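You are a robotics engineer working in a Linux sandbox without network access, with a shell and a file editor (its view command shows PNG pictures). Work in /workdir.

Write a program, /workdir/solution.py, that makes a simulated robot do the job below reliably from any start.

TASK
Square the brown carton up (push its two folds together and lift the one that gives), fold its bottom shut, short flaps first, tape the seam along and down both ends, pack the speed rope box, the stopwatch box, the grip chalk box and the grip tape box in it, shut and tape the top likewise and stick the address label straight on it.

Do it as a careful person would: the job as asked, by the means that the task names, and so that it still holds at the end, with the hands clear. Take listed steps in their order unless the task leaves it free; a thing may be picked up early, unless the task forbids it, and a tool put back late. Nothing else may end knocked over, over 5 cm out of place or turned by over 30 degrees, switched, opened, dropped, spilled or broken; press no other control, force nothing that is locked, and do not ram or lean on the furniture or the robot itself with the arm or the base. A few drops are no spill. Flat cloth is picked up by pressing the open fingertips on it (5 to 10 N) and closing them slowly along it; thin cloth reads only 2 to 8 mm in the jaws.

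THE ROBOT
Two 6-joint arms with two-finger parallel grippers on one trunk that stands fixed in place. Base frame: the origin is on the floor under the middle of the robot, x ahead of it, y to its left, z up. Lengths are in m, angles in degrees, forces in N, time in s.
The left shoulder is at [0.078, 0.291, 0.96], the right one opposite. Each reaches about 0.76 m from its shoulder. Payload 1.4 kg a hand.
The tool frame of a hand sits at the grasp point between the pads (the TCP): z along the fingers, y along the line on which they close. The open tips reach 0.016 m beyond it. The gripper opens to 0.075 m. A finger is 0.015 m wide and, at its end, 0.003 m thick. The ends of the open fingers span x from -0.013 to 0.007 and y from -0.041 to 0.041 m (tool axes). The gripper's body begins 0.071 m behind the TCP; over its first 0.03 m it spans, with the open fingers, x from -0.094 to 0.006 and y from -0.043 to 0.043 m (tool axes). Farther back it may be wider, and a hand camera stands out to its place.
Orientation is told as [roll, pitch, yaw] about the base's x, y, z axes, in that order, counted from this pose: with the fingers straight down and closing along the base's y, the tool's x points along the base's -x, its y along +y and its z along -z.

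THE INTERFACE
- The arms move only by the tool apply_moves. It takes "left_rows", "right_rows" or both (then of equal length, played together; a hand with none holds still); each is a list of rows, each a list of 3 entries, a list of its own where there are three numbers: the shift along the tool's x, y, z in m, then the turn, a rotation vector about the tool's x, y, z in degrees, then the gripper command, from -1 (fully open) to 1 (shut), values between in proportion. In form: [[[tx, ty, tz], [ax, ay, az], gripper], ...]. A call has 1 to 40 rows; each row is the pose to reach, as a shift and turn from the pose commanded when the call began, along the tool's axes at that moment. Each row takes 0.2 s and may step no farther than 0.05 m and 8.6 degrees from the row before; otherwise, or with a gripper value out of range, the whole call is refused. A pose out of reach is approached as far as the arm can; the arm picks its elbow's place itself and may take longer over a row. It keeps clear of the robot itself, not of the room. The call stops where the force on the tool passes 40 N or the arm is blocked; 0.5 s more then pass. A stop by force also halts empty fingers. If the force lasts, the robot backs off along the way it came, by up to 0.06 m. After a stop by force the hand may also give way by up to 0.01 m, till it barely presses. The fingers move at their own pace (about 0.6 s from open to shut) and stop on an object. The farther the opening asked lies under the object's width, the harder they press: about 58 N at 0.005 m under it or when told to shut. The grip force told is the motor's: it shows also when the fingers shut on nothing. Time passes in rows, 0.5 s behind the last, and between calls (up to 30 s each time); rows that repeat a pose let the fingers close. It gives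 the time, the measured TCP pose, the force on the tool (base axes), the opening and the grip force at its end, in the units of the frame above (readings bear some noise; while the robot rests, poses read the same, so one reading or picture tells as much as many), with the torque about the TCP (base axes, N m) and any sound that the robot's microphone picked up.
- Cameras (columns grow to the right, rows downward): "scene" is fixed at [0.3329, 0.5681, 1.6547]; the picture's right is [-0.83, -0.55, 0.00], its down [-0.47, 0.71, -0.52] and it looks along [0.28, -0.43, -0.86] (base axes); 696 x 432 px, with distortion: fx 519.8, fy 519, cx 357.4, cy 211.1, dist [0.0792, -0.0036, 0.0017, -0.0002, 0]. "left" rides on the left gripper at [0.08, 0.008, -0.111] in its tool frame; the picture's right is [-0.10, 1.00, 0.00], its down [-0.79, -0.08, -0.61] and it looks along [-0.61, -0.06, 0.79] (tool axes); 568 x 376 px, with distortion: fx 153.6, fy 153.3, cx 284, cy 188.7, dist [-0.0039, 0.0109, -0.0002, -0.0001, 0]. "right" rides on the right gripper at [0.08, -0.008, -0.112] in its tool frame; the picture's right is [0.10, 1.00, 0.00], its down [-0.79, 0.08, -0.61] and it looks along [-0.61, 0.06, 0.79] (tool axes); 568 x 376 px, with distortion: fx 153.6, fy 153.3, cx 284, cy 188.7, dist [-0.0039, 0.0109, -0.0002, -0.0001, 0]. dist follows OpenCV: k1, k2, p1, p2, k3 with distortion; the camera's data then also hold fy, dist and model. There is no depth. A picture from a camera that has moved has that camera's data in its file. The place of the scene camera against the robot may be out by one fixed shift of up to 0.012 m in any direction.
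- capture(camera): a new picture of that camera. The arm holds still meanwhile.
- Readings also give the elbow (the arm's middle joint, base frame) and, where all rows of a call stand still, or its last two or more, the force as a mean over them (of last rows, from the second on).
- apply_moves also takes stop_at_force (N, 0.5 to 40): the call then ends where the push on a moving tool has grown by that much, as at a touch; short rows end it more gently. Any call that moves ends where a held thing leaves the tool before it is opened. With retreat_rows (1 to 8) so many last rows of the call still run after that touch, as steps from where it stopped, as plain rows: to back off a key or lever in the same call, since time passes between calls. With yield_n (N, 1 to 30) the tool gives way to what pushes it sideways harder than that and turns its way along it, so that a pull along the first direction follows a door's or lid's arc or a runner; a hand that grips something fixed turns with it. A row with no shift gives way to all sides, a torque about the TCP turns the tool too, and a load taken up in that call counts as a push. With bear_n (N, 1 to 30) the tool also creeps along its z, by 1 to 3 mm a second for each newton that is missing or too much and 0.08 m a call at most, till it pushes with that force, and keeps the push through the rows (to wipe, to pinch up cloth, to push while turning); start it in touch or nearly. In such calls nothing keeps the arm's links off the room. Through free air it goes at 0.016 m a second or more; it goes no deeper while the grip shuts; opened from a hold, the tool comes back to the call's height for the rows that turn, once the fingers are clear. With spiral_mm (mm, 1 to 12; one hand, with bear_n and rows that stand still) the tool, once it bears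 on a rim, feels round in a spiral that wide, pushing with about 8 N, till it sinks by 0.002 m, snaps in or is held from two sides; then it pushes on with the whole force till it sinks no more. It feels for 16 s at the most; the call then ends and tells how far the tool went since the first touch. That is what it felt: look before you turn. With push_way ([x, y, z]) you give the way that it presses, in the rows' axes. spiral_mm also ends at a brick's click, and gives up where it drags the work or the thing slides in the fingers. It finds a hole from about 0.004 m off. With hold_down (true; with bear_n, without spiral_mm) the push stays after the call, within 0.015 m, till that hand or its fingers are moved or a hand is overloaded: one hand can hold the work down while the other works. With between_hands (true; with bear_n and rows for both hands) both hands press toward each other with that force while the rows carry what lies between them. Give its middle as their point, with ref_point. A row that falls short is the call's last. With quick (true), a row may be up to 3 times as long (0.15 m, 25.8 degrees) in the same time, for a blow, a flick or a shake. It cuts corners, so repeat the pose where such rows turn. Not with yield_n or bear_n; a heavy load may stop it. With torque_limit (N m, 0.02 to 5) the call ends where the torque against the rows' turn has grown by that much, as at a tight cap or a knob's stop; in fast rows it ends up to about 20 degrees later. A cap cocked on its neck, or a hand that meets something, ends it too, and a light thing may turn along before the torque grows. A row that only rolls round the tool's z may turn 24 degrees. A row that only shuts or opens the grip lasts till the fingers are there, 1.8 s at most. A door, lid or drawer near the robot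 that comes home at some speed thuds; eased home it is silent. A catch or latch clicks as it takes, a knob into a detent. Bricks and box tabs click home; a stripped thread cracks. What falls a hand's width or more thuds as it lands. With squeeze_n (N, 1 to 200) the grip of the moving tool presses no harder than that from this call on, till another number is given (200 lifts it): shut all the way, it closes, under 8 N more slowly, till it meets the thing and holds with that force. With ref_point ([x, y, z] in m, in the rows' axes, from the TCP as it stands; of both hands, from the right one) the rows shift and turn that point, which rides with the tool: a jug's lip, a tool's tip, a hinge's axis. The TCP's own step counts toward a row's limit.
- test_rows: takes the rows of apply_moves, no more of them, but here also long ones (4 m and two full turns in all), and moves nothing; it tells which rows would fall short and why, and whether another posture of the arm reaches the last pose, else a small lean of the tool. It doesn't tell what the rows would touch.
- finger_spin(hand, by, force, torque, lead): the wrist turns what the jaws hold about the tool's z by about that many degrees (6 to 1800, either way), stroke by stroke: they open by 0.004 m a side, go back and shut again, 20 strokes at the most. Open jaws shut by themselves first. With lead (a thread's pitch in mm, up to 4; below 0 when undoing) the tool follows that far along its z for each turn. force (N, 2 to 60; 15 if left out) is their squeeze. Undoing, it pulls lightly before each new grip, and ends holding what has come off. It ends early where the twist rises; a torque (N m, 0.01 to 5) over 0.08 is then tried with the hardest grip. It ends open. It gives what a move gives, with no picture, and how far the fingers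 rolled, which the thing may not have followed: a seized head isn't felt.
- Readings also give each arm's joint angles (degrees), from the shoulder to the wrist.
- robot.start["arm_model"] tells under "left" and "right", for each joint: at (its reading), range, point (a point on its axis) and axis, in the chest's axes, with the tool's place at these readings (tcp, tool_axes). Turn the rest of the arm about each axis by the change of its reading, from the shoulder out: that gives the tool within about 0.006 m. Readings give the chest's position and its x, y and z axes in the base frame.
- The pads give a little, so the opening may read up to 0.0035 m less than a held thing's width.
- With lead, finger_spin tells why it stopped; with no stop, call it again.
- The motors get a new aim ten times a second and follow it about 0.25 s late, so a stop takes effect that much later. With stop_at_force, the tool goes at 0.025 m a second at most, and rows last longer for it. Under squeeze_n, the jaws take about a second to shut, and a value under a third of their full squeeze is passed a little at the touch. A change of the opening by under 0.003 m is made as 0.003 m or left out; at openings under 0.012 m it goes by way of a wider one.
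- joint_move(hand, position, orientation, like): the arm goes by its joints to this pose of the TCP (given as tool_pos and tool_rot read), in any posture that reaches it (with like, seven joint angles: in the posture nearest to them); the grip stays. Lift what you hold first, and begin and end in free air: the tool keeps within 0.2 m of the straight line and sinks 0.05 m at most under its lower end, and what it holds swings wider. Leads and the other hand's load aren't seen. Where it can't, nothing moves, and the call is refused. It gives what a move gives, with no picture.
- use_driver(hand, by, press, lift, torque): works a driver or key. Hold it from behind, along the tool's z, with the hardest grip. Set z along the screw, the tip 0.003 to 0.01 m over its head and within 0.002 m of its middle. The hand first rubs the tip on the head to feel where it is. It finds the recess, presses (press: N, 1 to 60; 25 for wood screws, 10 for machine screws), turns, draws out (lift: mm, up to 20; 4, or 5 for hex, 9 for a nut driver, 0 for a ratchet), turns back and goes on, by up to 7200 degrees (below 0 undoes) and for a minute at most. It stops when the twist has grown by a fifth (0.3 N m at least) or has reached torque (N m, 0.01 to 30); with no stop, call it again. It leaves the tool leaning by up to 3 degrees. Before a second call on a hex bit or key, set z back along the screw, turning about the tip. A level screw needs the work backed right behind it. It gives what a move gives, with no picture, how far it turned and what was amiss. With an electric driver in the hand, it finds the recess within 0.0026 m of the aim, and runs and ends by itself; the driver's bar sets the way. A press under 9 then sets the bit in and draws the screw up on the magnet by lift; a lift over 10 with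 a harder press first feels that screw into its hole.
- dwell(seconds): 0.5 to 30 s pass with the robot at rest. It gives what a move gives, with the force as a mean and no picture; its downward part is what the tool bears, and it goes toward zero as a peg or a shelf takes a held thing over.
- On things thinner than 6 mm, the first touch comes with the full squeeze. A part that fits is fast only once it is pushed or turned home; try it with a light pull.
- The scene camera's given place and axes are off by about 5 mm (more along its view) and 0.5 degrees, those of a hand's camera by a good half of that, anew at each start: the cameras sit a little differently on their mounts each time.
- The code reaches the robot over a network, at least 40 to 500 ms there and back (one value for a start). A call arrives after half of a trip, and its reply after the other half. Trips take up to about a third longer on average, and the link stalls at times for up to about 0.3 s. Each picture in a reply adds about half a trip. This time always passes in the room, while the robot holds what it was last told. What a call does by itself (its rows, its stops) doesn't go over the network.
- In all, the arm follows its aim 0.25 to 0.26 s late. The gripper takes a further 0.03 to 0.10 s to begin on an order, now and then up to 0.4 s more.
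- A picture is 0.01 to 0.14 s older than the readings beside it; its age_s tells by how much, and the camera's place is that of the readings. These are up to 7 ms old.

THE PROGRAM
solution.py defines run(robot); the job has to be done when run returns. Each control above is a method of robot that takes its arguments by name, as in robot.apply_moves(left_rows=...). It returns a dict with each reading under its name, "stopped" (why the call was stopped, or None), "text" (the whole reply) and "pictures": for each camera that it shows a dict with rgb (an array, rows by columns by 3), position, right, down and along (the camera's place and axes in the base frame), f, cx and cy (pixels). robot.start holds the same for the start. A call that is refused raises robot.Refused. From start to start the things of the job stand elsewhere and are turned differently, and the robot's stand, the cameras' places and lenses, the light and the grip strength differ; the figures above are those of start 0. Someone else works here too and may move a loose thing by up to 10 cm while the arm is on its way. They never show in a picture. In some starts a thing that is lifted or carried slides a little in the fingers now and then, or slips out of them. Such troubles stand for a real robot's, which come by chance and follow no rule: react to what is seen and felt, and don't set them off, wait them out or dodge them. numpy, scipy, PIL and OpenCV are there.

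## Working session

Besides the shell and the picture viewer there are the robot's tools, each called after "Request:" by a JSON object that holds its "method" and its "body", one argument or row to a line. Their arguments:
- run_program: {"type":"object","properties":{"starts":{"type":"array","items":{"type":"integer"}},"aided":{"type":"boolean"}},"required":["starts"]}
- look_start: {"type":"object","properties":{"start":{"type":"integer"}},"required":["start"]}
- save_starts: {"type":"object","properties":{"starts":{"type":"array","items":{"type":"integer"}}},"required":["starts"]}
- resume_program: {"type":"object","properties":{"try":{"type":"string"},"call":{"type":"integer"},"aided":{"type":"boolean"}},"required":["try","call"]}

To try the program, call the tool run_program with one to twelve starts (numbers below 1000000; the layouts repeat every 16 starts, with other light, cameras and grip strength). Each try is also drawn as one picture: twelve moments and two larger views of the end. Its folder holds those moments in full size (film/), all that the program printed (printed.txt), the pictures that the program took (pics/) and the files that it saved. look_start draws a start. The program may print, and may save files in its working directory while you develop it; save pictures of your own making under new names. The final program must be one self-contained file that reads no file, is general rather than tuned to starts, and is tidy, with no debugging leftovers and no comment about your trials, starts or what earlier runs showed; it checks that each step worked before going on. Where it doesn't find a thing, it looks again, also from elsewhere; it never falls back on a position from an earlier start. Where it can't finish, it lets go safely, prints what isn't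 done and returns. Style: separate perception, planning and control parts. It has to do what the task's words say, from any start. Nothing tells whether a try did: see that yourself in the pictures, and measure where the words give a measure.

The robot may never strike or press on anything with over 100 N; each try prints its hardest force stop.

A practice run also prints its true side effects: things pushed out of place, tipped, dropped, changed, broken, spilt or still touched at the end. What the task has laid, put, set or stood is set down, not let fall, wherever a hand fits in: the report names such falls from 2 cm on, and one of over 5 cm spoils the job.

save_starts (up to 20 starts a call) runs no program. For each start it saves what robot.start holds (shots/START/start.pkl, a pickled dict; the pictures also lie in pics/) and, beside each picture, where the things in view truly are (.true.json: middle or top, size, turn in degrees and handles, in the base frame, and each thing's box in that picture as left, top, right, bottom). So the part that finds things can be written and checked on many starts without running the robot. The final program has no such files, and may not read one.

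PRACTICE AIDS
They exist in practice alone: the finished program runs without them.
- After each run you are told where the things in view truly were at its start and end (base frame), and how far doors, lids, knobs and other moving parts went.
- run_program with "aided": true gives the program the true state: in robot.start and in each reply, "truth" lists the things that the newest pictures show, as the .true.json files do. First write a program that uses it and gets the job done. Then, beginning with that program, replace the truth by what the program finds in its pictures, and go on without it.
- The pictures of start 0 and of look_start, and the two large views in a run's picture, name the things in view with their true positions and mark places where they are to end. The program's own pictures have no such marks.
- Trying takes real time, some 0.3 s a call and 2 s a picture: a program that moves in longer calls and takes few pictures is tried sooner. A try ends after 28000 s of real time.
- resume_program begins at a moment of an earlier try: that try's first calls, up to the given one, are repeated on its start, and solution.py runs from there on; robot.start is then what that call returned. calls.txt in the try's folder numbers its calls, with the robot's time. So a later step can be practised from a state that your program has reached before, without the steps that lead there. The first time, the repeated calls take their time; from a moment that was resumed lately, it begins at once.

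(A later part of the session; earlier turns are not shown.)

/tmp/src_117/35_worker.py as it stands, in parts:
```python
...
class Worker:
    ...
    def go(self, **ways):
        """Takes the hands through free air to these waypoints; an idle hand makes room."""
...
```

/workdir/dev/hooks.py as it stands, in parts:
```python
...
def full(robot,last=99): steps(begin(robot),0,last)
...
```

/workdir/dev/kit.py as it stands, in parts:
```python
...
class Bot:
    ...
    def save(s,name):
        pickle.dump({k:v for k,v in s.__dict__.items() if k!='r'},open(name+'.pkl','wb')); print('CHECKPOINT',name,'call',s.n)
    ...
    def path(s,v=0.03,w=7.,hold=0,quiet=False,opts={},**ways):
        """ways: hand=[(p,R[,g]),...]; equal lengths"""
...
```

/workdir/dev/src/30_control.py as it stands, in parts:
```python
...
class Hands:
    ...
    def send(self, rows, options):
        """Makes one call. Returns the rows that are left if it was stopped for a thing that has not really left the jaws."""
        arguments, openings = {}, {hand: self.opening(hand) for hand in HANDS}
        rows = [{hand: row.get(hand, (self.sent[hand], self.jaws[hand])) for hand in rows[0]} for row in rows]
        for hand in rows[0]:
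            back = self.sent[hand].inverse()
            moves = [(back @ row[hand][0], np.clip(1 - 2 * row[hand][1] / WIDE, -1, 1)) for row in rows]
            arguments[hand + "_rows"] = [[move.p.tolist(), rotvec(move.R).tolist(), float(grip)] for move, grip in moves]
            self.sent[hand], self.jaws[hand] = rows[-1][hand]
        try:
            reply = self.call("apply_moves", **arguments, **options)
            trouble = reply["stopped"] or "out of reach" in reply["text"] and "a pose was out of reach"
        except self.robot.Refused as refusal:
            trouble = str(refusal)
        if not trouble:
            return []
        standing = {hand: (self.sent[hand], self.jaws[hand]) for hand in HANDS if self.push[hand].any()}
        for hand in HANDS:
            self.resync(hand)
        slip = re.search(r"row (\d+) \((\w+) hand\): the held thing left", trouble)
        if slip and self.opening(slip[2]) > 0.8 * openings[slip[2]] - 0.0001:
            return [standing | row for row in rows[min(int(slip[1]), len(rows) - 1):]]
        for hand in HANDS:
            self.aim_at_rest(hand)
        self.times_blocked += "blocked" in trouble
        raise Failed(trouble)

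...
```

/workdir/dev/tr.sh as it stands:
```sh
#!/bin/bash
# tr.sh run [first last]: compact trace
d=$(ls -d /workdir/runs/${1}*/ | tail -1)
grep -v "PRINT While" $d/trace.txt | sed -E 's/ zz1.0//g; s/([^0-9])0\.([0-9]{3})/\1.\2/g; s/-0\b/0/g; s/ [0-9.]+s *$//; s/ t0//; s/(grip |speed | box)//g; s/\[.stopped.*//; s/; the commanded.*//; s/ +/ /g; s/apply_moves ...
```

View /workdir/v/a.png

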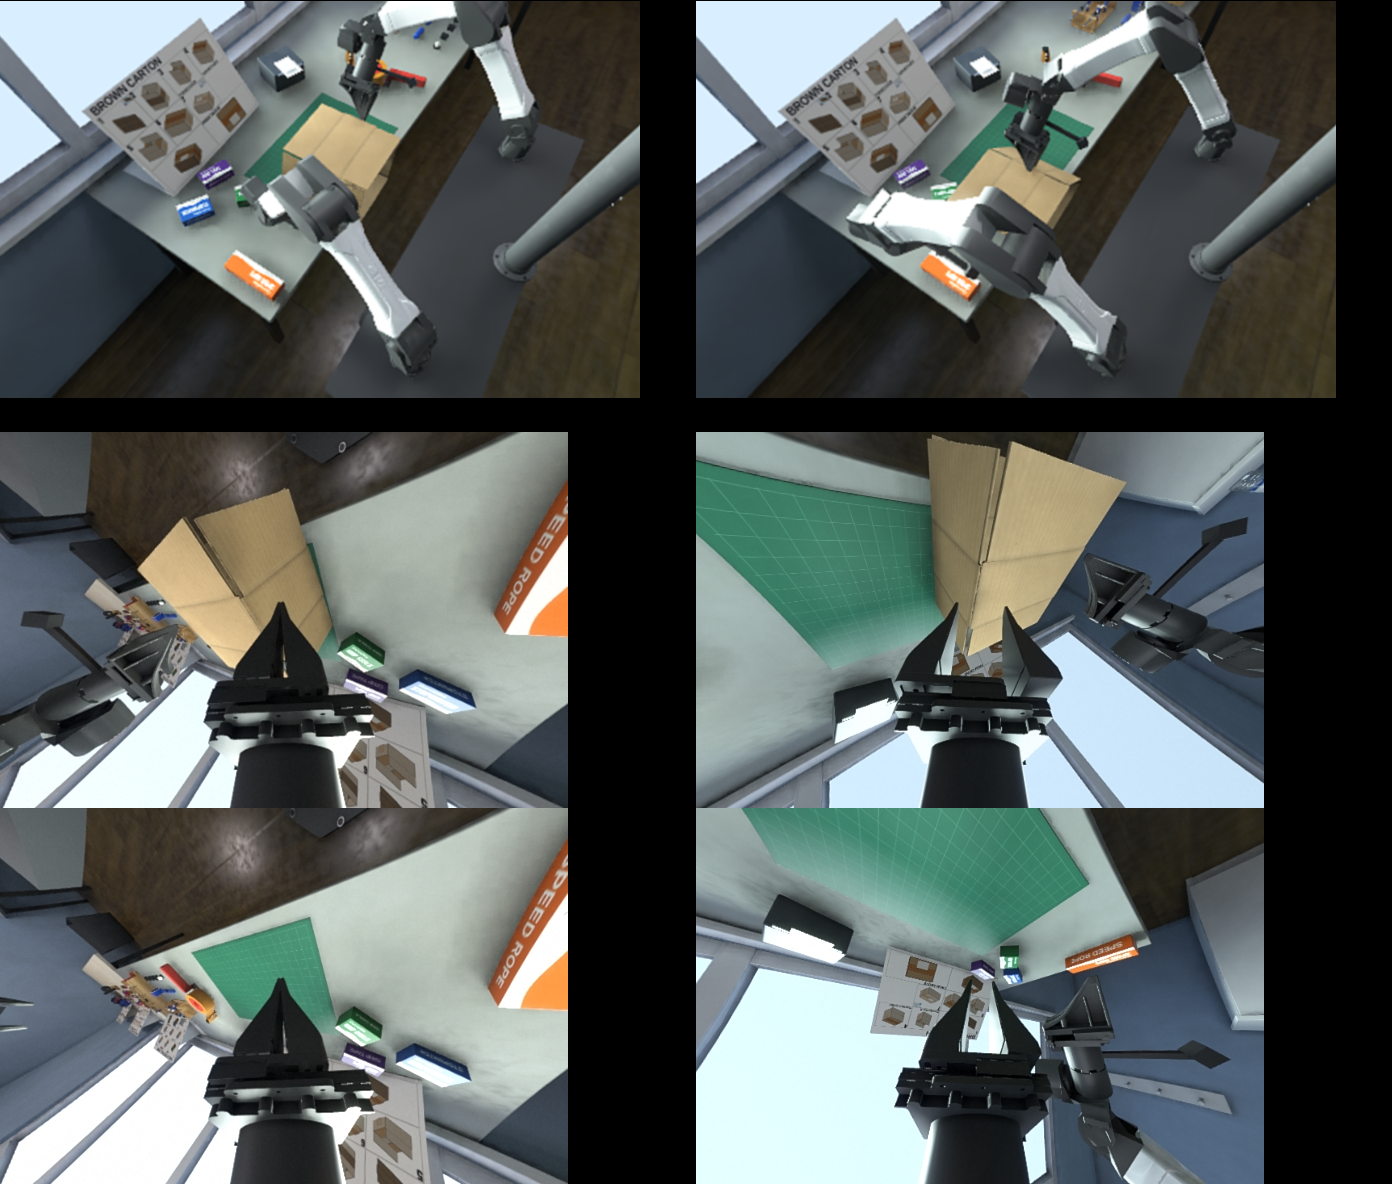

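View /workdir/runs/118_start104/film.png

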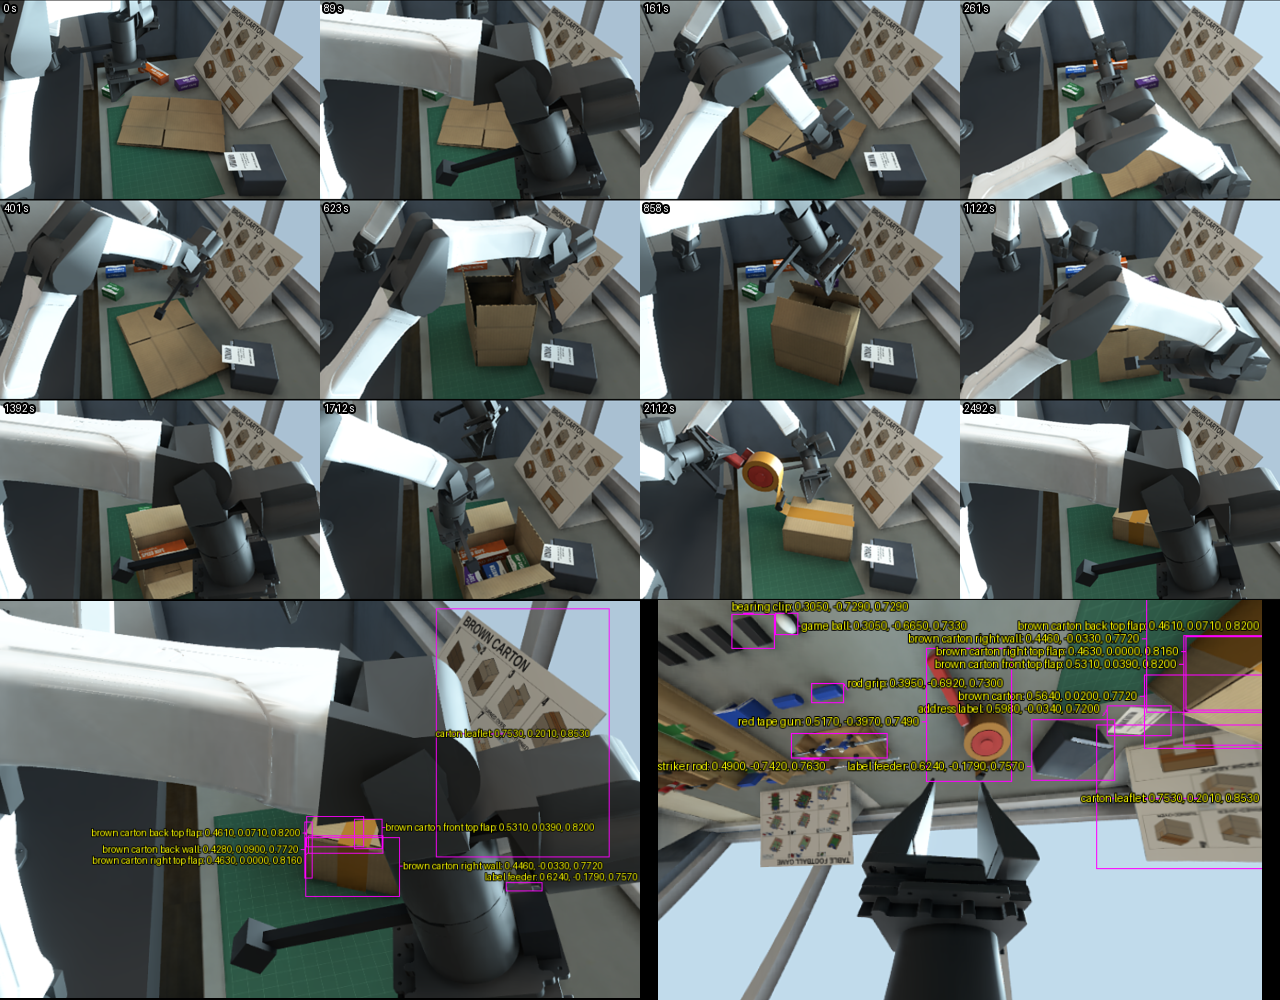

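```bash
cd /workdir/runs; sed -n 145,158p 118_start110/calls.txt | tr '\n' ';'; echo; cd 118_start104; grep -n joint_move calls.txt | tr '\n' ';'; echo; ls pics/*.png | tail -60 | sed 's/pics.//' | tr '\n' ' '; grep -c capture calls.txt; sed -n 900,1019p calls.txt | sed 's/apply_moves/a/; s/capture/c/; s/ s / /' | tr '\n' ';'; cat pics/$(ls pics | grep json | tail -1)
```

```text
145 346.7 s apply_moves;146 352.5 s apply_moves;147 355.1 s apply_moves;148 359.8 s apply_moves;149 361.3 s apply_moves;150 362.7 s apply_moves;151 365.2 s apply_moves;152 368.7 s apply_moves;153 368.9 s capture;154 374.2 s apply_moves;155 374.3 s capture;156 381.4 s apply_moves;157 381.5 s capture;158 385.0 s apply_moves;
130:130 271.1 s joint_move;131:131 271.9 s joint_move;182:182 378.8 s joint_move;183:183 379.6 s joint_move;747:747 1819.1 s joint_move;748:748 1820.0 s joint_move;757:757 1835.8 s joint_move;758:758 1836.7 s joint_move;930:930 2291.8 s joint_move;931:931 2292.7 s joint_move;
661_left.png 663_left.png 675_left.png 679_right.png 687_right.png 689_left.png 699_right.png 703_left.png 717_right.png 720_left.png 722_left.png 733_left.png 738_right.png 747_right.png 749_left.png 759_right.png 762_left.png 773_left.png 775_right.png 793_left.png 796_right.png 815_left.png 821_right.png 823_left.png 825_right.png 843_left.png 846_right.png 861_left.png 864_right.png 884_left.png 885_right.png 894_left.png 896_right.png 898_right.png 900_right.png 907_left.png 908_right.png 932_right.png 934_right.png 936_left.png 938_right.png 949_right.png 957_left.png 958_right.png 961_right.png 969_right.png 973_left.png 975_left.png 981_left.png 984_right.png 985_left.png 986_right.png 987_left.png 988_right.png 989_left.png 990_right.png 991_left.png 992_right.png 997_right.png 999_right.png 209
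900 2229.9 a;901 2231.4 a;902 2233.6 a;903 2237.4 a;904 2242.2 a;905 2242.3 c;906 2245.9 a;907 2250.1 a;908 2253.2 a;909 2253.3 c;910 2258.3 a;911 2258.5 c;912 2260.5 a;913 2262.9 a;914 2264.4 a;915 2271.0 a;916 2273.6 a;917 2273.7 c;918 2278.8 a;919 2282.8 a;920 2282.9 c;921 2283.8 c;922 2284.2 c;923 2284.6 c;924 2284.9 c;925 2285.4 c;926 2285.7 c;927 2286.2 c;928 2286.4 c;929 2291.0 a;930 2291.8 joint_move;931 2292.7 joint_move;932 2295.7 a;933 2295.8 c;934 2299.8 a;935 2299.9 c;936 2303.7 a;937 2303.8 c;938 2307.8 a;939 2311.4 a;940 2311.6 c;941 2314.4 a;942 2314.5 c;943 2316.6 a;944 2318.2 a;945 2320.6 a;946 2323.2 a;947 2324.7 a;948 2326.5 a;949 2329.1 a;950 2331.8 a;951 2332.0 c;952 2335.6 a;953 2339.9 a;954 2340.0 c;955 2346.6 a;956 2346.7 c;957 2350.7 a;958 2350.8 c;959 2354.7 a;960 2356.7 a;961 2358.1 a;962 2359.6 a;963 2361.0 a;964 2363.2 a;965 2364.6 a;966 2366.9 a;967 2368.9 a;968 2371.3 a;969 2372.8 a;970 2377.7 a;971 2381.3 a;972 2381.4 c;973 2385.1 a;974 2389.1 a;975 2389.2 c;976 2395.8 a;977 2395.9 c;978 2399.8 a;979 2400.0 c;980 2403.9 a;981 2406.1 a;982 2407.5 a;983 2408.9 a;984 2410.4 a;985 2412.6 a;986 2414.0 a;987 2416.1 a;988 2418.1 a;989 2420.5 a;990 2421.9 a;991 2426.9 a;992 2430.3 a;993 2430.4 c;994 2434.1 a;995 2437.7 a;996 2437.8 c;997 2443.5 a;998 2443.6 c;999 2447.6 a;1000 2447.7 c;1001 2451.6 a;1002 2453.7 a;1003 2455.1 a;1004 2456.5 a;1005 2457.9 a;1006 2460.2 a;1007 2461.6 a;1008 2463.8 a;1009 2465.8 a;1010 2468.3 a;1011 2469.7 a;1012 2474.6 a;1013 2477.9 a;1014 2478.0 c;1015 2481.4 a;1016 2485.5 a;1017 2485.6 c;1018 2488.1 a;1019 2492.1 a;{"position": [0.5795, -0.3524, 0.9926], "right": [-0.9324, 0.0535, -0.3573], "down": [-0.3115, 0.3822, 0.87], "along": [0.1832, 0.9225, -0.3398], "f": 153.6, "cx": 284.0, "cy": 188.7, "fy": 153.3, "dist":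 [-0.0039, 0.0109, -0.0002, -0.0001, 0], "model": "radial", "age_s": 0.073}
```

```bash
cat > /workdir/dev/pics.py <<'E'
"""pics.py RUN first last [cols]: the pictures of the captures between two calls"""
import sys,glob,os,re
from PIL import Image,ImageDraw
d=sorted(glob.glob('/workdir/runs/'+sys.argv[1]+'*'))[-1]; a,b=int(sys.argv[2]),int(sys.argv[3]); cols=int(sys.argv[4]) if len(sys.argv)>4 else 3
caps=[int(l.split()[0]) for l in open(d+'/calls.txt') if 'capture' in l]
fs=sorted(glob.glob(d+'/pics/*.png'),key=lambda f:int(os.path.basename(f).split('_')[0])); fs=fs[len(fs)-len(caps):]
sel=[(c,f) for c,f in zip(caps,fs) if a<=c<=b]; im=Image.new('RGB',(568*cols,376*-(-len(sel)//cols)))
for k,(c,f) in enumerate(sel):
    i=Image.open(f).rotate(180); ImageDraw.Draw(i).text((4,4),f'{c} {os.path.basename(f)}',fill='yellow'); im.paste(i,(k%cols*568,k//cols*376))
im.save('/workdir/v/a.png'); print([c for c,_ in sel])
E
cd /workdir/dev; sed -n 850,900p ../runs/118_start104/calls.txt | sed 's/apply_moves/a/; s/capture/c/; s/ s / /' | tr '\n' ';'; python pics.py 118_start104 866 920
```

```text
850 2094.4 a;851 2100.7 a;852 2103.7 a;853 2112.3 a;854 2115.8 a;855 2117.8 a;856 2120.1 a;857 2122.1 a;858 2127.0 a;859 2129.8 a;860 2133.4 a;861 2135.0 a;862 2144.2 a;863 2147.0 a;864 2148.8 a;865 2150.7 a;866 2152.5 a;867 2154.9 a;868 2157.0 a;869 2157.1 c;870 2166.1 a;871 2166.3 c;872 2170.1 a;873 2170.2 c;874 2175.1 a;875 2175.3 c;876 2177.7 a;877 2180.0 a;878 2182.8 a;879 2184.6 a;880 2188.1 a;881 2189.9 a;882 2191.8 a;883 2193.6 a;884 2196.0 a;885 2197.8 a;886 2197.9 c;887 2201.1 a;888 2205.2 a;889 2207.2 a;890 2209.8 a;891 2213.6 a;892 2216.8 a;893 2218.7 a;894 2218.9 c;895 2219.3 c;896 2224.7 a;897 2224.8 c;898 2227.1 a;899 2228.5 a;900 2229.9 a;[869, 871, 873, 875, 886, 894,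 895, 897, 905, 909, 911, 917, 920]
```

View /workdir/v/a.png

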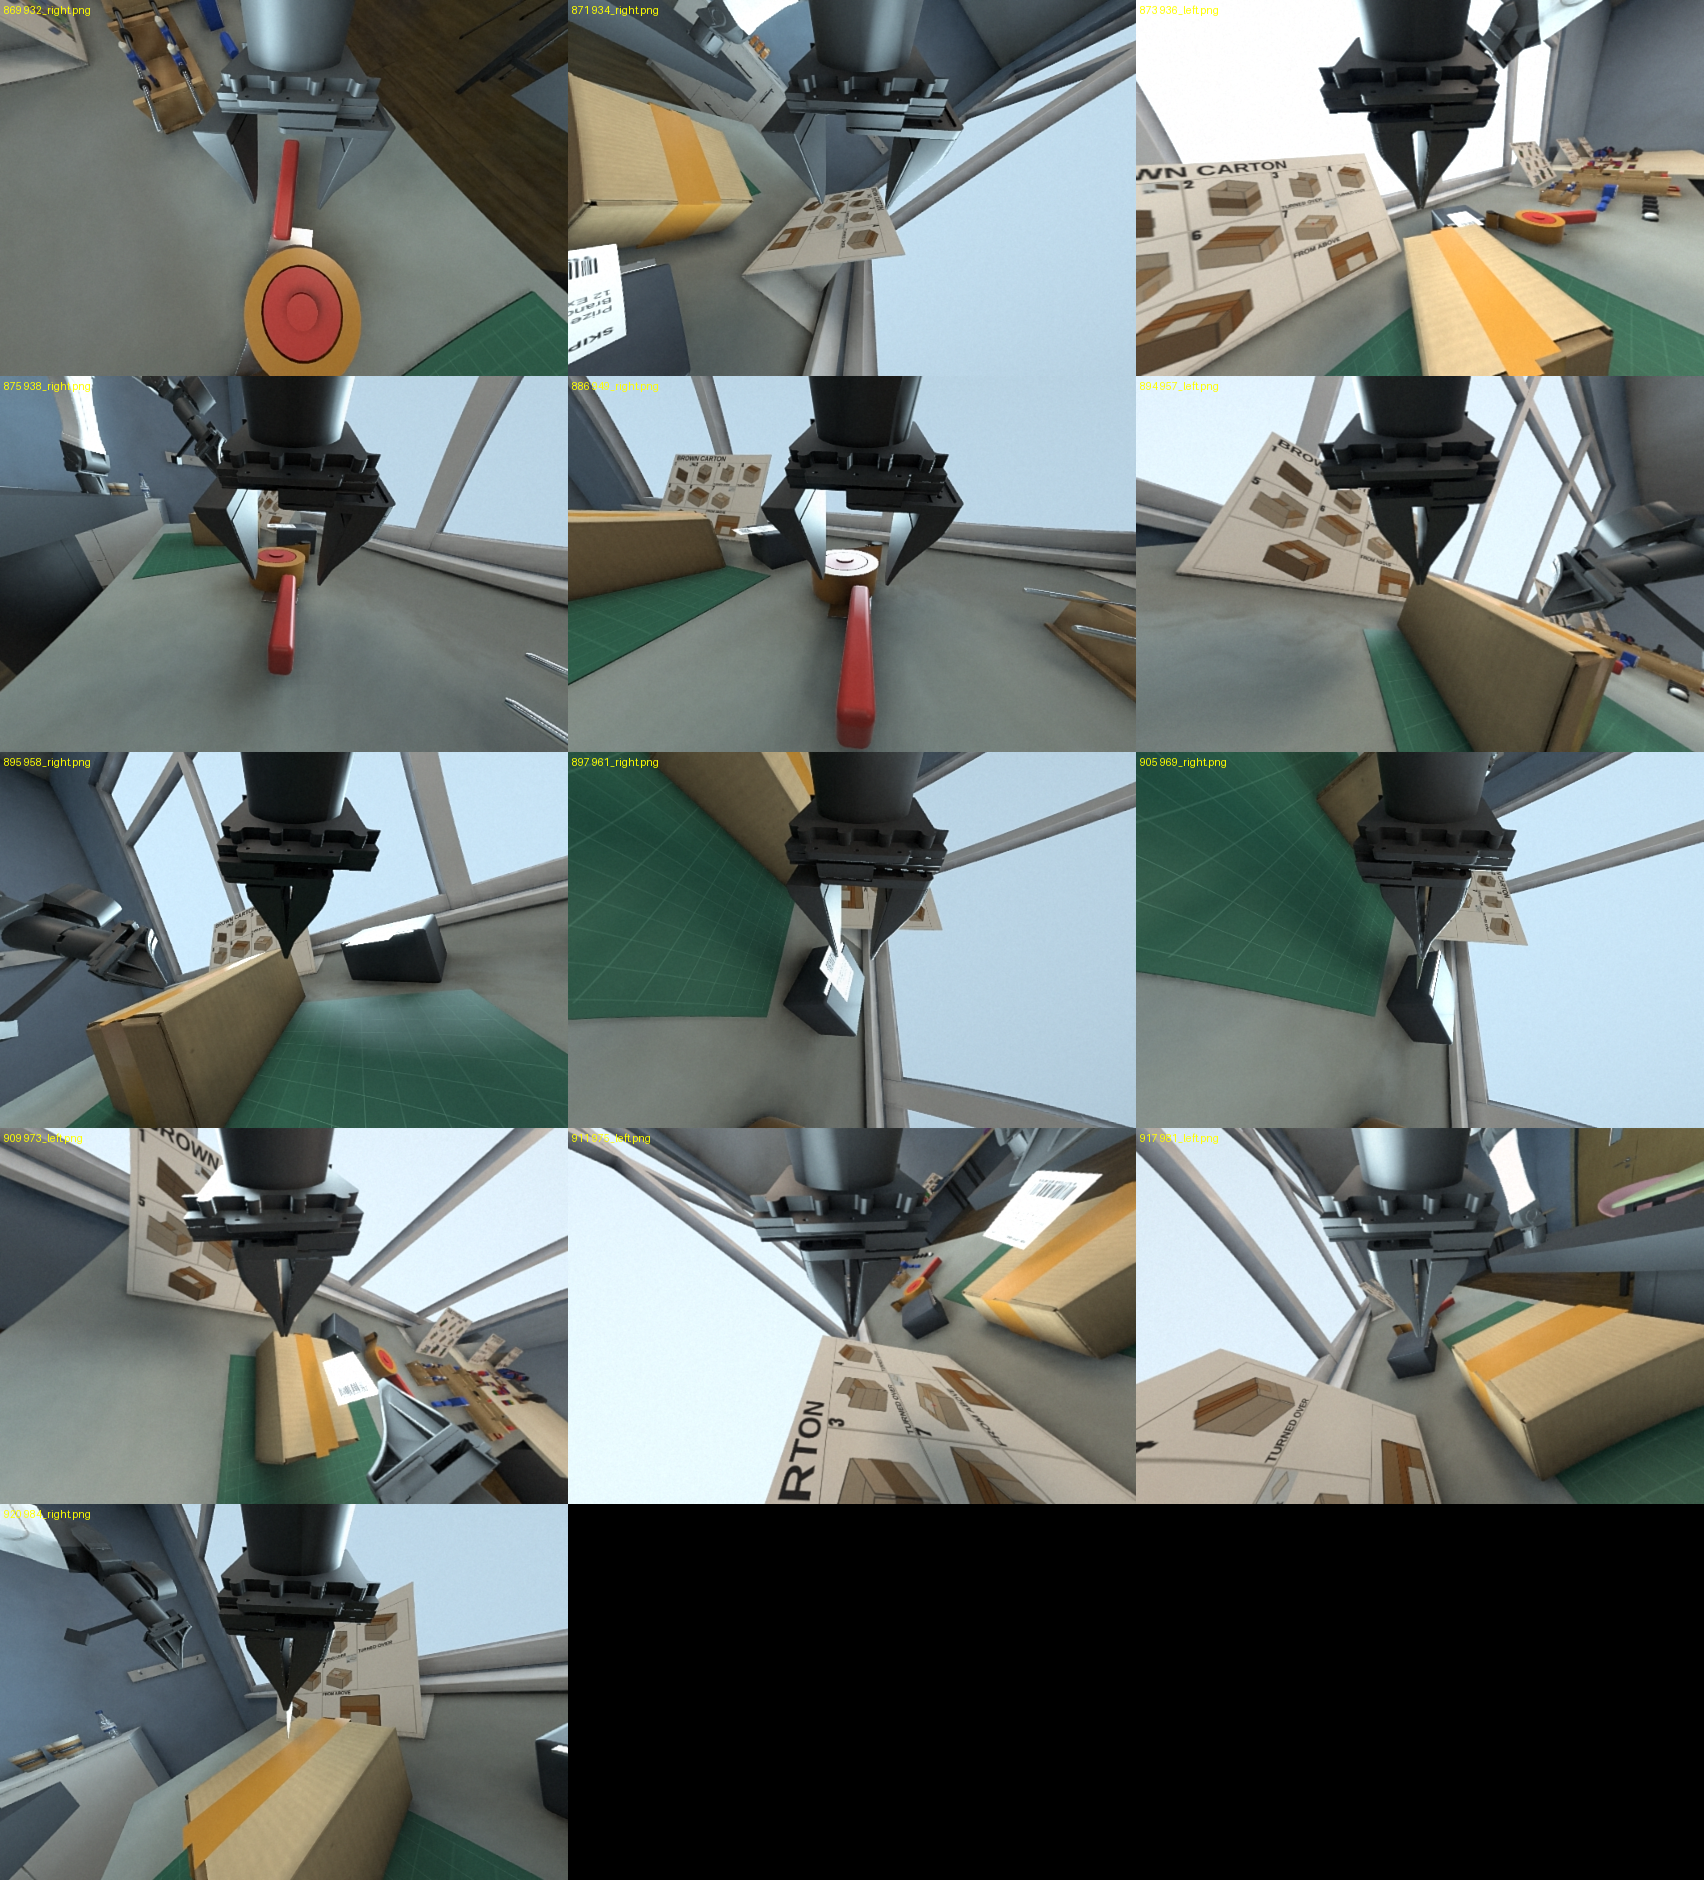

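```bash
cd /workdir/dev
grep -n "stand_on" ../runs/116_start89/moves.txt | cut -c1-200; ./tr.sh 116_start89 120 160 | head -30; grep -h "left the tool" ../runs/1[01]*/trace.txt | grep -c .; grep -B3 -h "FAILED in stand_on" ../runs/1[01]*/trace.txt | cut -c1-160 | head -40; grep -l "FAILED in stand_on" ../runs/1[01]*/trace.txt
cat > /workdir/solution.py <<'E'
import sys; sys.path.insert(0,'/workdir/dev')
from hooks import *
def run(robot): full(robot,2)
E
```

```text
102:155 388s stand_on_its_head:327 l lag[ 3 -2  2] F[-1  0  2] w0.0 | bbf=0 bw=95 lw=85 rbf=-0 rw=85
103:156 393s stand_on_its_head:328 r lag[2 0 0] F[ 2  1 -1] w60.1 | bbf=0 bw=95 fbf=0 lbf=0 lw=85 rbf=-0 rw=85
104:157 396s stand_on_its_head:329 r lag[-1 -1 -2] F[ 0  0 -1] w38.1 | bbf=-0 bw=95 fbf=0 lbf=0 lw=85 rbf=-0 rw=85
105:158 399s stand_on_its_head:330 r lag[-1 -3 -6] F[ 2  2 -3] w27.0 | bbf=-5 bw=96 fbf=0 lbf=0 lw=84 rbf=-0 rw=84
106:159 401s stand_on_its_head:332 r lag[ -3 -16  17] F[ 7  5 -7] w13.0 | bbf=-7 bw=99 fbf=0 lbf=0 lw=81 rbf=-0 rw=81
113:170 425s stand_on_its_head:327 l lag[ 1 -6 -3] F[ 0  0 -1] w0.0 | [0.406, 0.022, 0.724] y-104 t0 bbf=-1 bw=101 lw=79 rbf=-0 rw=79
114:171 430s stand_on_its_head:328 r lag[0 0 2] F[0 0 0] w60.1 | [0.406, 0.022, 0.724] y-104 t0 bbf=-1 bw=101 fbf=0 lbf=0 lw=79 rbf=-0 rw=79
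115:172 433s stand_on_its_head:329 r lag[-1 -1  0] F[0 0 0] w39.1 | [0.406, 0.022, 0.724] y-104 t0 bbf=-1 bw=101 fbf=0 lbf=0 lw=79 rbf=-0 rw=79
116:173 435s stand_on_its_head:330 r lag[-4 -2 -6] F[ 1  1 -2] w28.2 | [0.416, 0.025, 0.724] y-106 t0 bbf=-9 bw=104 fbf=0 lbf=0 lw=76 rbf=-0 rw=76
117:174 438s stand_on_its_head:332 r lag[-4  0 -5] F[-1  0 -1] w8.4 | [0.358, 0.023, 0.768] y-103 t24 bbf=-9 bw=107 fbf=0 lbf=0 lw=73 rbf=-0 rw=73
118:175 441s stand_on_its_head:333 r lag[ -7   0 -11] F[-1  1 -2] w3.1 | [0.354, 0.03, 0.771] y-103 t26 bbf=-15 bw=109 fbf=0 lbf=0 lw=71 rbf=-0 rw=71
119:176 447s stand_on_its_head:334 r lag[ 6 -1  0] F[ 1  0 -3] w3.1 | [0.341, -0.01, 0.849] y-90 t91 bbf=0 bw=105 fbf=0 lbf=0 lw=75 rbf=-0 rw=75
120:177 449s stand_on_its_head:336 r lag[5 0 0] F[ 1  0 -3] w3.1 | [0.341, -0.01, 0.849] y-89 t91 bbf=0 bw=105 fbf=0 lbf=0 lw=75 rbf=-0 rw=75
121:178 452s stand_on_its_head:337 l lag[4 0 9] F[0 1 3] w0.0 | [0.341, -0.01, 0.849] y-89 t91 bbf=0 bw=105 fbf=0 lbf=0 lw=75 rbf=-0 rw=75
122:181 457s stand_on_its_head:337 l lag[0 2 3] F[0 1 1] w0.0 | [0.341, -0.01, 0.849] y-89 t91 bbf=0 bw=105 fbf=0 lbf=0 lw=75 rbf=-0 rw=75
 ~131 carton 2v (.406,-.023,.759) y-108 zz0.0 sh27 up[-1 -1 -1 -1] sup0.72 ERR -1,0,0 y0.4 sh1 up[-1 -1 -1 -1]
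 131 313s overbend_folds
 131 313s take_by_the_folds
 ~135 carton 2v (.405,-.022,.759) y-108 zz0.0 sh27 up[0 -1 -1 0] sup0.64 ERR -2,1,0 y0.2 sh1 up[0 -1 -1 0]
 ~154 carton 2v (.429,.044,.800) y-108 zz0.0 sh85 up[-2 -3 0 0] sup0.77 ERR -1,0,0 y0.0 sh0 up[-2 -3 0 -1]
 154 383s stand_on_its_head
 !! 159 apply_moves stopped in row 6 (right hand): the held thing left the tool
97
    ~129 carton 2v (0.428,0.028,0.800) y-109 zz0.0 sh85 up[-0 -1 -1 -0] sup0.67 ERR -1,-1,-0 y-0.1 t0 sh0 up[-0 -1 -1 -1] 2.7s 
 129 314s stand_on_its_head
   !! 134 apply_moves stopped in row 6 (right hand): the held thing left the tool; the commanded pose is now the measured one ['stopped in row 6 (right hand): t
  136 FAILED in stand_on_its_head: stopped in row 6 (right hand): the held thing left the tool; the commanded pose is now the measured one
--
    ~154 carton 2v (0.429,0.044,0.800) y-108 zz0.0 sh85 up[-2 -3 -0 -0] sup0.77 ERR -1,-0,-0 y-0.0 t0 sh0 up[-2 -3 -0 -1] 2.5s 
 154 383s stand_on_its_head
   !! 159 apply_moves stopped in row 6 (right hand): the held thing left the tool; the commanded pose is now the measured one ['stopped in row 6 (right hand): t
  161 FAILED in stand_on_its_head: stopped in row 6 (right hand): the held thing left the tool; the commanded pose is now the measured one
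../runs/106_start25/trace.txt
../runs/116_start89/trace.txt
```

Request:
{"method": "run_program", "body": {
  "starts": [110,104],
  "aided": true
}}

```text
start 110: the program ran to its end; ended at 307 s after 128 calls; force stops 0; side effects: pp carton back bottom is still touched; picture: runs/119_start110/film.png
truly, at the start (base frame, m): brown carton middle [0.548, -0.155, 0.724], turned -120.0 degrees; speed rope box middle [0.452, 0.237, 0.738], turned 102.0 degrees; brown carton inside top [0.511, -0.134, 0.8], turned -120.0 degrees; stopwatch box middle [0.707, 0.259, 0.734], turned 60.0 degrees; grip chalk box middle [0.615, 0.142, 0.738], turned 45.0 degrees; grip tape box middle [0.742, 0.14, 0.737], turned -109.0 degrees; address label middle [0.802, -0.301, 0.795], turned -109.0 degrees; brown carton right bottom flap middle [0.389, -0.266, 0.726], turned to -0.0 degrees (shut 90.0, open 0.0); brown carton right wall middle [0.46, -0.307, 0.726], turned to 2.0 degrees (shut 90.0, open 0.0); brown carton back bottom flap middle [0.398, -0.242, 0.733], turned to 0.0 degrees (shut 90.0, open 0.0); brown carton back wall middle [0.473, -0.285, 0.733], turned to 178.0 degrees (shut 90.0, open 0.0); red tape gun middle [0.544, -0.493, 0.749], turned 10.0 degrees; brown carton back top flap middle [0.548, -0.328, 0.733], turned to 0.0 degrees (shut 90.0, open 0.0); game ball middle [0.455, -0.765, 0.733], turned 90.0 degrees
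truly, at the end (base frame, m): brown carton middle [0.36, 0.0, 0.844], turned -89.0 degrees; speed rope box middle [0.451, 0.317, 0.738], turned 1.0 degrees; brown carton inside top [0.437, 0.002, 0.887], turned -89.0 degrees; stopwatch box middle [0.707, 0.259, 0.734], turned 60.0 degrees; grip chalk box middle [0.615, 0.142, 0.738], turned 45.0 degrees; grip tape box middle [0.742, 0.14, 0.737], turned -109.0 degrees; address label middle [0.802, -0.301, 0.795], turned -109.0 degrees; brown carton back bottom flap middle [0.512, -0.017, 0.932], turned to -0.1 degrees (shut 90.0, open 0.0); brown carton right bottom flap middle [0.438, -0.11, 0.928], turned to -0.0 degrees (shut 90.0, open 0.0); brown carton front bottom flap middle [0.359, 0.0, 0.931], turned to 0.1 degrees (shut 90.0, open 0.0); brown carton back wall middle [0.513, -0.017, 0.846], turned to 98.1 degrees (shut 90.0, open 0.0); brown carton right wall middle [0.439, -0.11, 0.845], turned to 81.9 degrees (shut 90.0, open 0.0); brown carton left bottom flap middle [0.434, 0.093, 0.928], turned to 0.0 degrees (shut 90.0, open 0.0); brown carton back top flap middle [0.513, -0.017, 0.76], turned to 0.7 degrees (shut 90.0, open 0.0); brown carton left wall middle [0.435, 0.093, 0.845], turned to 81.9 degrees (shut 90.0, open 0.0); brown carton right top flap middle [0.44, -0.11, 0.763], turned to 0.0 degrees (shut 90.0, open 0.0)
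truly, parts that move: brown carton right bottom flap turns from 90 (shut) to 0 (open) degrees: -0 at the start, -0 to -0 on the way, -0 at the end; brown carton right wall turns from 90 (shut) to 0 (open) degrees: 2 at the start, 2 to 135 on the way, 81.9 at the end; brown carton back bottom flap turns from 90 (shut) to 0 (open) degrees: 0 at the start, -11.9 to 0.1 on the way, -0.1 at the end; brown carton back wall turns from 90 (shut) to 0 (open) degrees: 178 at the start, 45 to 178 on the way, 98.1 at the end; brown carton back top flap turns from 90 (shut) to 0 (open) degrees: 0 at the start, 0 to 0.7 on the way, 0.7 at the end; brown carton front bottom flap turns from 90 (shut) to 0 (open) degrees: 0 at the start, 0 to 0.1 on the way, 0.1 at the end; brown carton left bottom flap turns from 90 (shut) to 0 (open) degrees: 0 at the start, 0 to 0 on the way, 0 at the end; brown carton left wall turns from 90 (shut) to 0 (open) degrees: 2 at the start, 2 to 135 on the way, 81.9 at the end
DONE

start 104: the program ran to its end; ended at 415 s after 183 calls; force stops 0; side effects: pp carton back bottom is still touched; picture: runs/119_start104/film.png
truly, at the start (base frame, m): brown carton middle [0.39, 0.089, 0.724], turned -19.0 degrees; speed rope box middle [0.443, 0.363, 0.738], turned 121.0 degrees; brown carton inside top [0.377, 0.049, 0.8], turned -19.0 degrees; stopwatch box middle [0.288, 0.41, 0.734], turned 177.0 degrees; grip chalk box middle [0.266, 0.265, 0.738], turned -44.0 degrees; grip tape box middle [0.566, 0.263, 0.737], turned -171.0 degrees; address label middle [0.589, -0.187, 0.795], turned -101.0 degrees; brown carton left bottom flap middle [0.34, 0.019, 0.73], turned to 0.0 degrees (shut 90.0, open 0.0); brown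 carton front bottom flap middle [0.363, 0.007, 0.724], turned to 0.0 degrees (shut 90.0, open 0.0); brown carton left top flap middle [0.393, 0.175, 0.73], turned to 0.0 degrees (shut 90.0, open 0.0); brown carton front top flap middle [0.418, 0.171, 0.724], turned to 0.0 degrees (shut 90.0, open 0.0); brown carton left wall middle [0.367, 0.097, 0.73], turned to 2.0 degrees (shut 90.0, open 0.0); brown carton back bottom flap middle [0.504, -0.041, 0.733], turned to 0.0 degrees (shut 90.0, open 0.0); brown carton right bottom flap middle [0.529, -0.045, 0.726], turned to -0.0 degrees (shut 90.0, open 0.0); brown carton back wall middle [0.532, 0.041, 0.733], turned to 178.0 degrees (shut 90.0, open 0.0); brown carton back top flap middle [0.56, 0.122, 0.733], turned to 0.0 degrees (shut 90.0, open 0.0)
truly, at the end (base frame, m): brown carton middle [0.371, 0.023, 0.849], turned -92.0 degrees; speed rope box middle [0.443, 0.427, 0.738], turned -2.0 degrees; brown carton inside top [0.449, 0.021, 0.89], turned -92.0 degrees; stopwatch box middle [0.288, 0.41, 0.734], turned 177.0 degrees; grip chalk box middle [0.266, 0.265, 0.738], turned -44.0 degrees; grip tape box middle [0.566, 0.263, 0.737], turned -171.0 degrees; address label middle [0.589, -0.184, 0.795], turned -102.0 degrees; brown carton back bottom flap middle [0.516, -0.03, 0.932], turned to 1.2 degrees (shut 90.0, open 0.0); brown carton right bottom flap middle [0.441, -0.105, 0.93], turned to -0.0 degrees (shut 90.0, open 0.0); brown carton front bottom flap middle [0.373, 0.023, 0.935], turned to 0.9 degrees (shut 90.0, open 0.0); brown carton back wall middle [0.515, -0.03, 0.846], turned to 109.2 degrees (shut 90.0, open 0.0); brown carton right wall middle [0.439, -0.105, 0.848], turned to 70.8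 degrees (shut 90.0, open 0.0); brown carton left bottom flap middle [0.449, 0.098, 0.93], turned to 0.0 degrees (shut 90.0, open 0.0); brown carton back top flap middle [0.512, -0.03, 0.76], turned to 1.3 degrees (shut 90.0, open 0.0); brown carton right top flap middle [0.438, -0.105, 0.765], turned to 0.7 degrees (shut 90.0, open 0.0); brown carton left wall middle [0.447, 0.098, 0.848], turned to 70.8 degrees (shut 90.0, open 0.0)
truly, parts that move: brown carton left bottom flap turns from 90 (shut) to 0 (open) degrees: 0 at the start, 0 to 0 on the way, 0 at the end; brown carton front bottom flap turns from 90 (shut) to 0 (open) degrees: 0 at the start, 0 to 0.9 on the way, 0.9 at the end; brown carton left top flap turns from 90 (shut) to 0 (open) degrees: 0 at the start, 0 to 0.4 on the way, 0.3 at the end; brown carton front top flap turns from 90 (shut) to 0 (open) degrees: 0 at the start, 0 to 0.8 on the way, 0.8 at the end; brown carton left wall turns from 90 (shut) to 0 (open) degrees: 2 at the start, 2 to 135 on the way, 70.8 at the end; brown carton back bottom flap turns from 90 (shut) to 0 (open) degrees: 0 at the start, -14.1 to 1.4 on the way, 1.2 at the end; brown carton right bottom flap turns from 90 (shut) to 0 (open) degrees: -0 at the start, -0.1 to -0 on the way, -0 at the end; brown carton back wall turns from 90 (shut) to 0 (open) degrees: 178 at the start, 45 to 178 on the way, 109.2 at the end
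While trying to square the carton up: the fingers slipped off the folds
DONE
```

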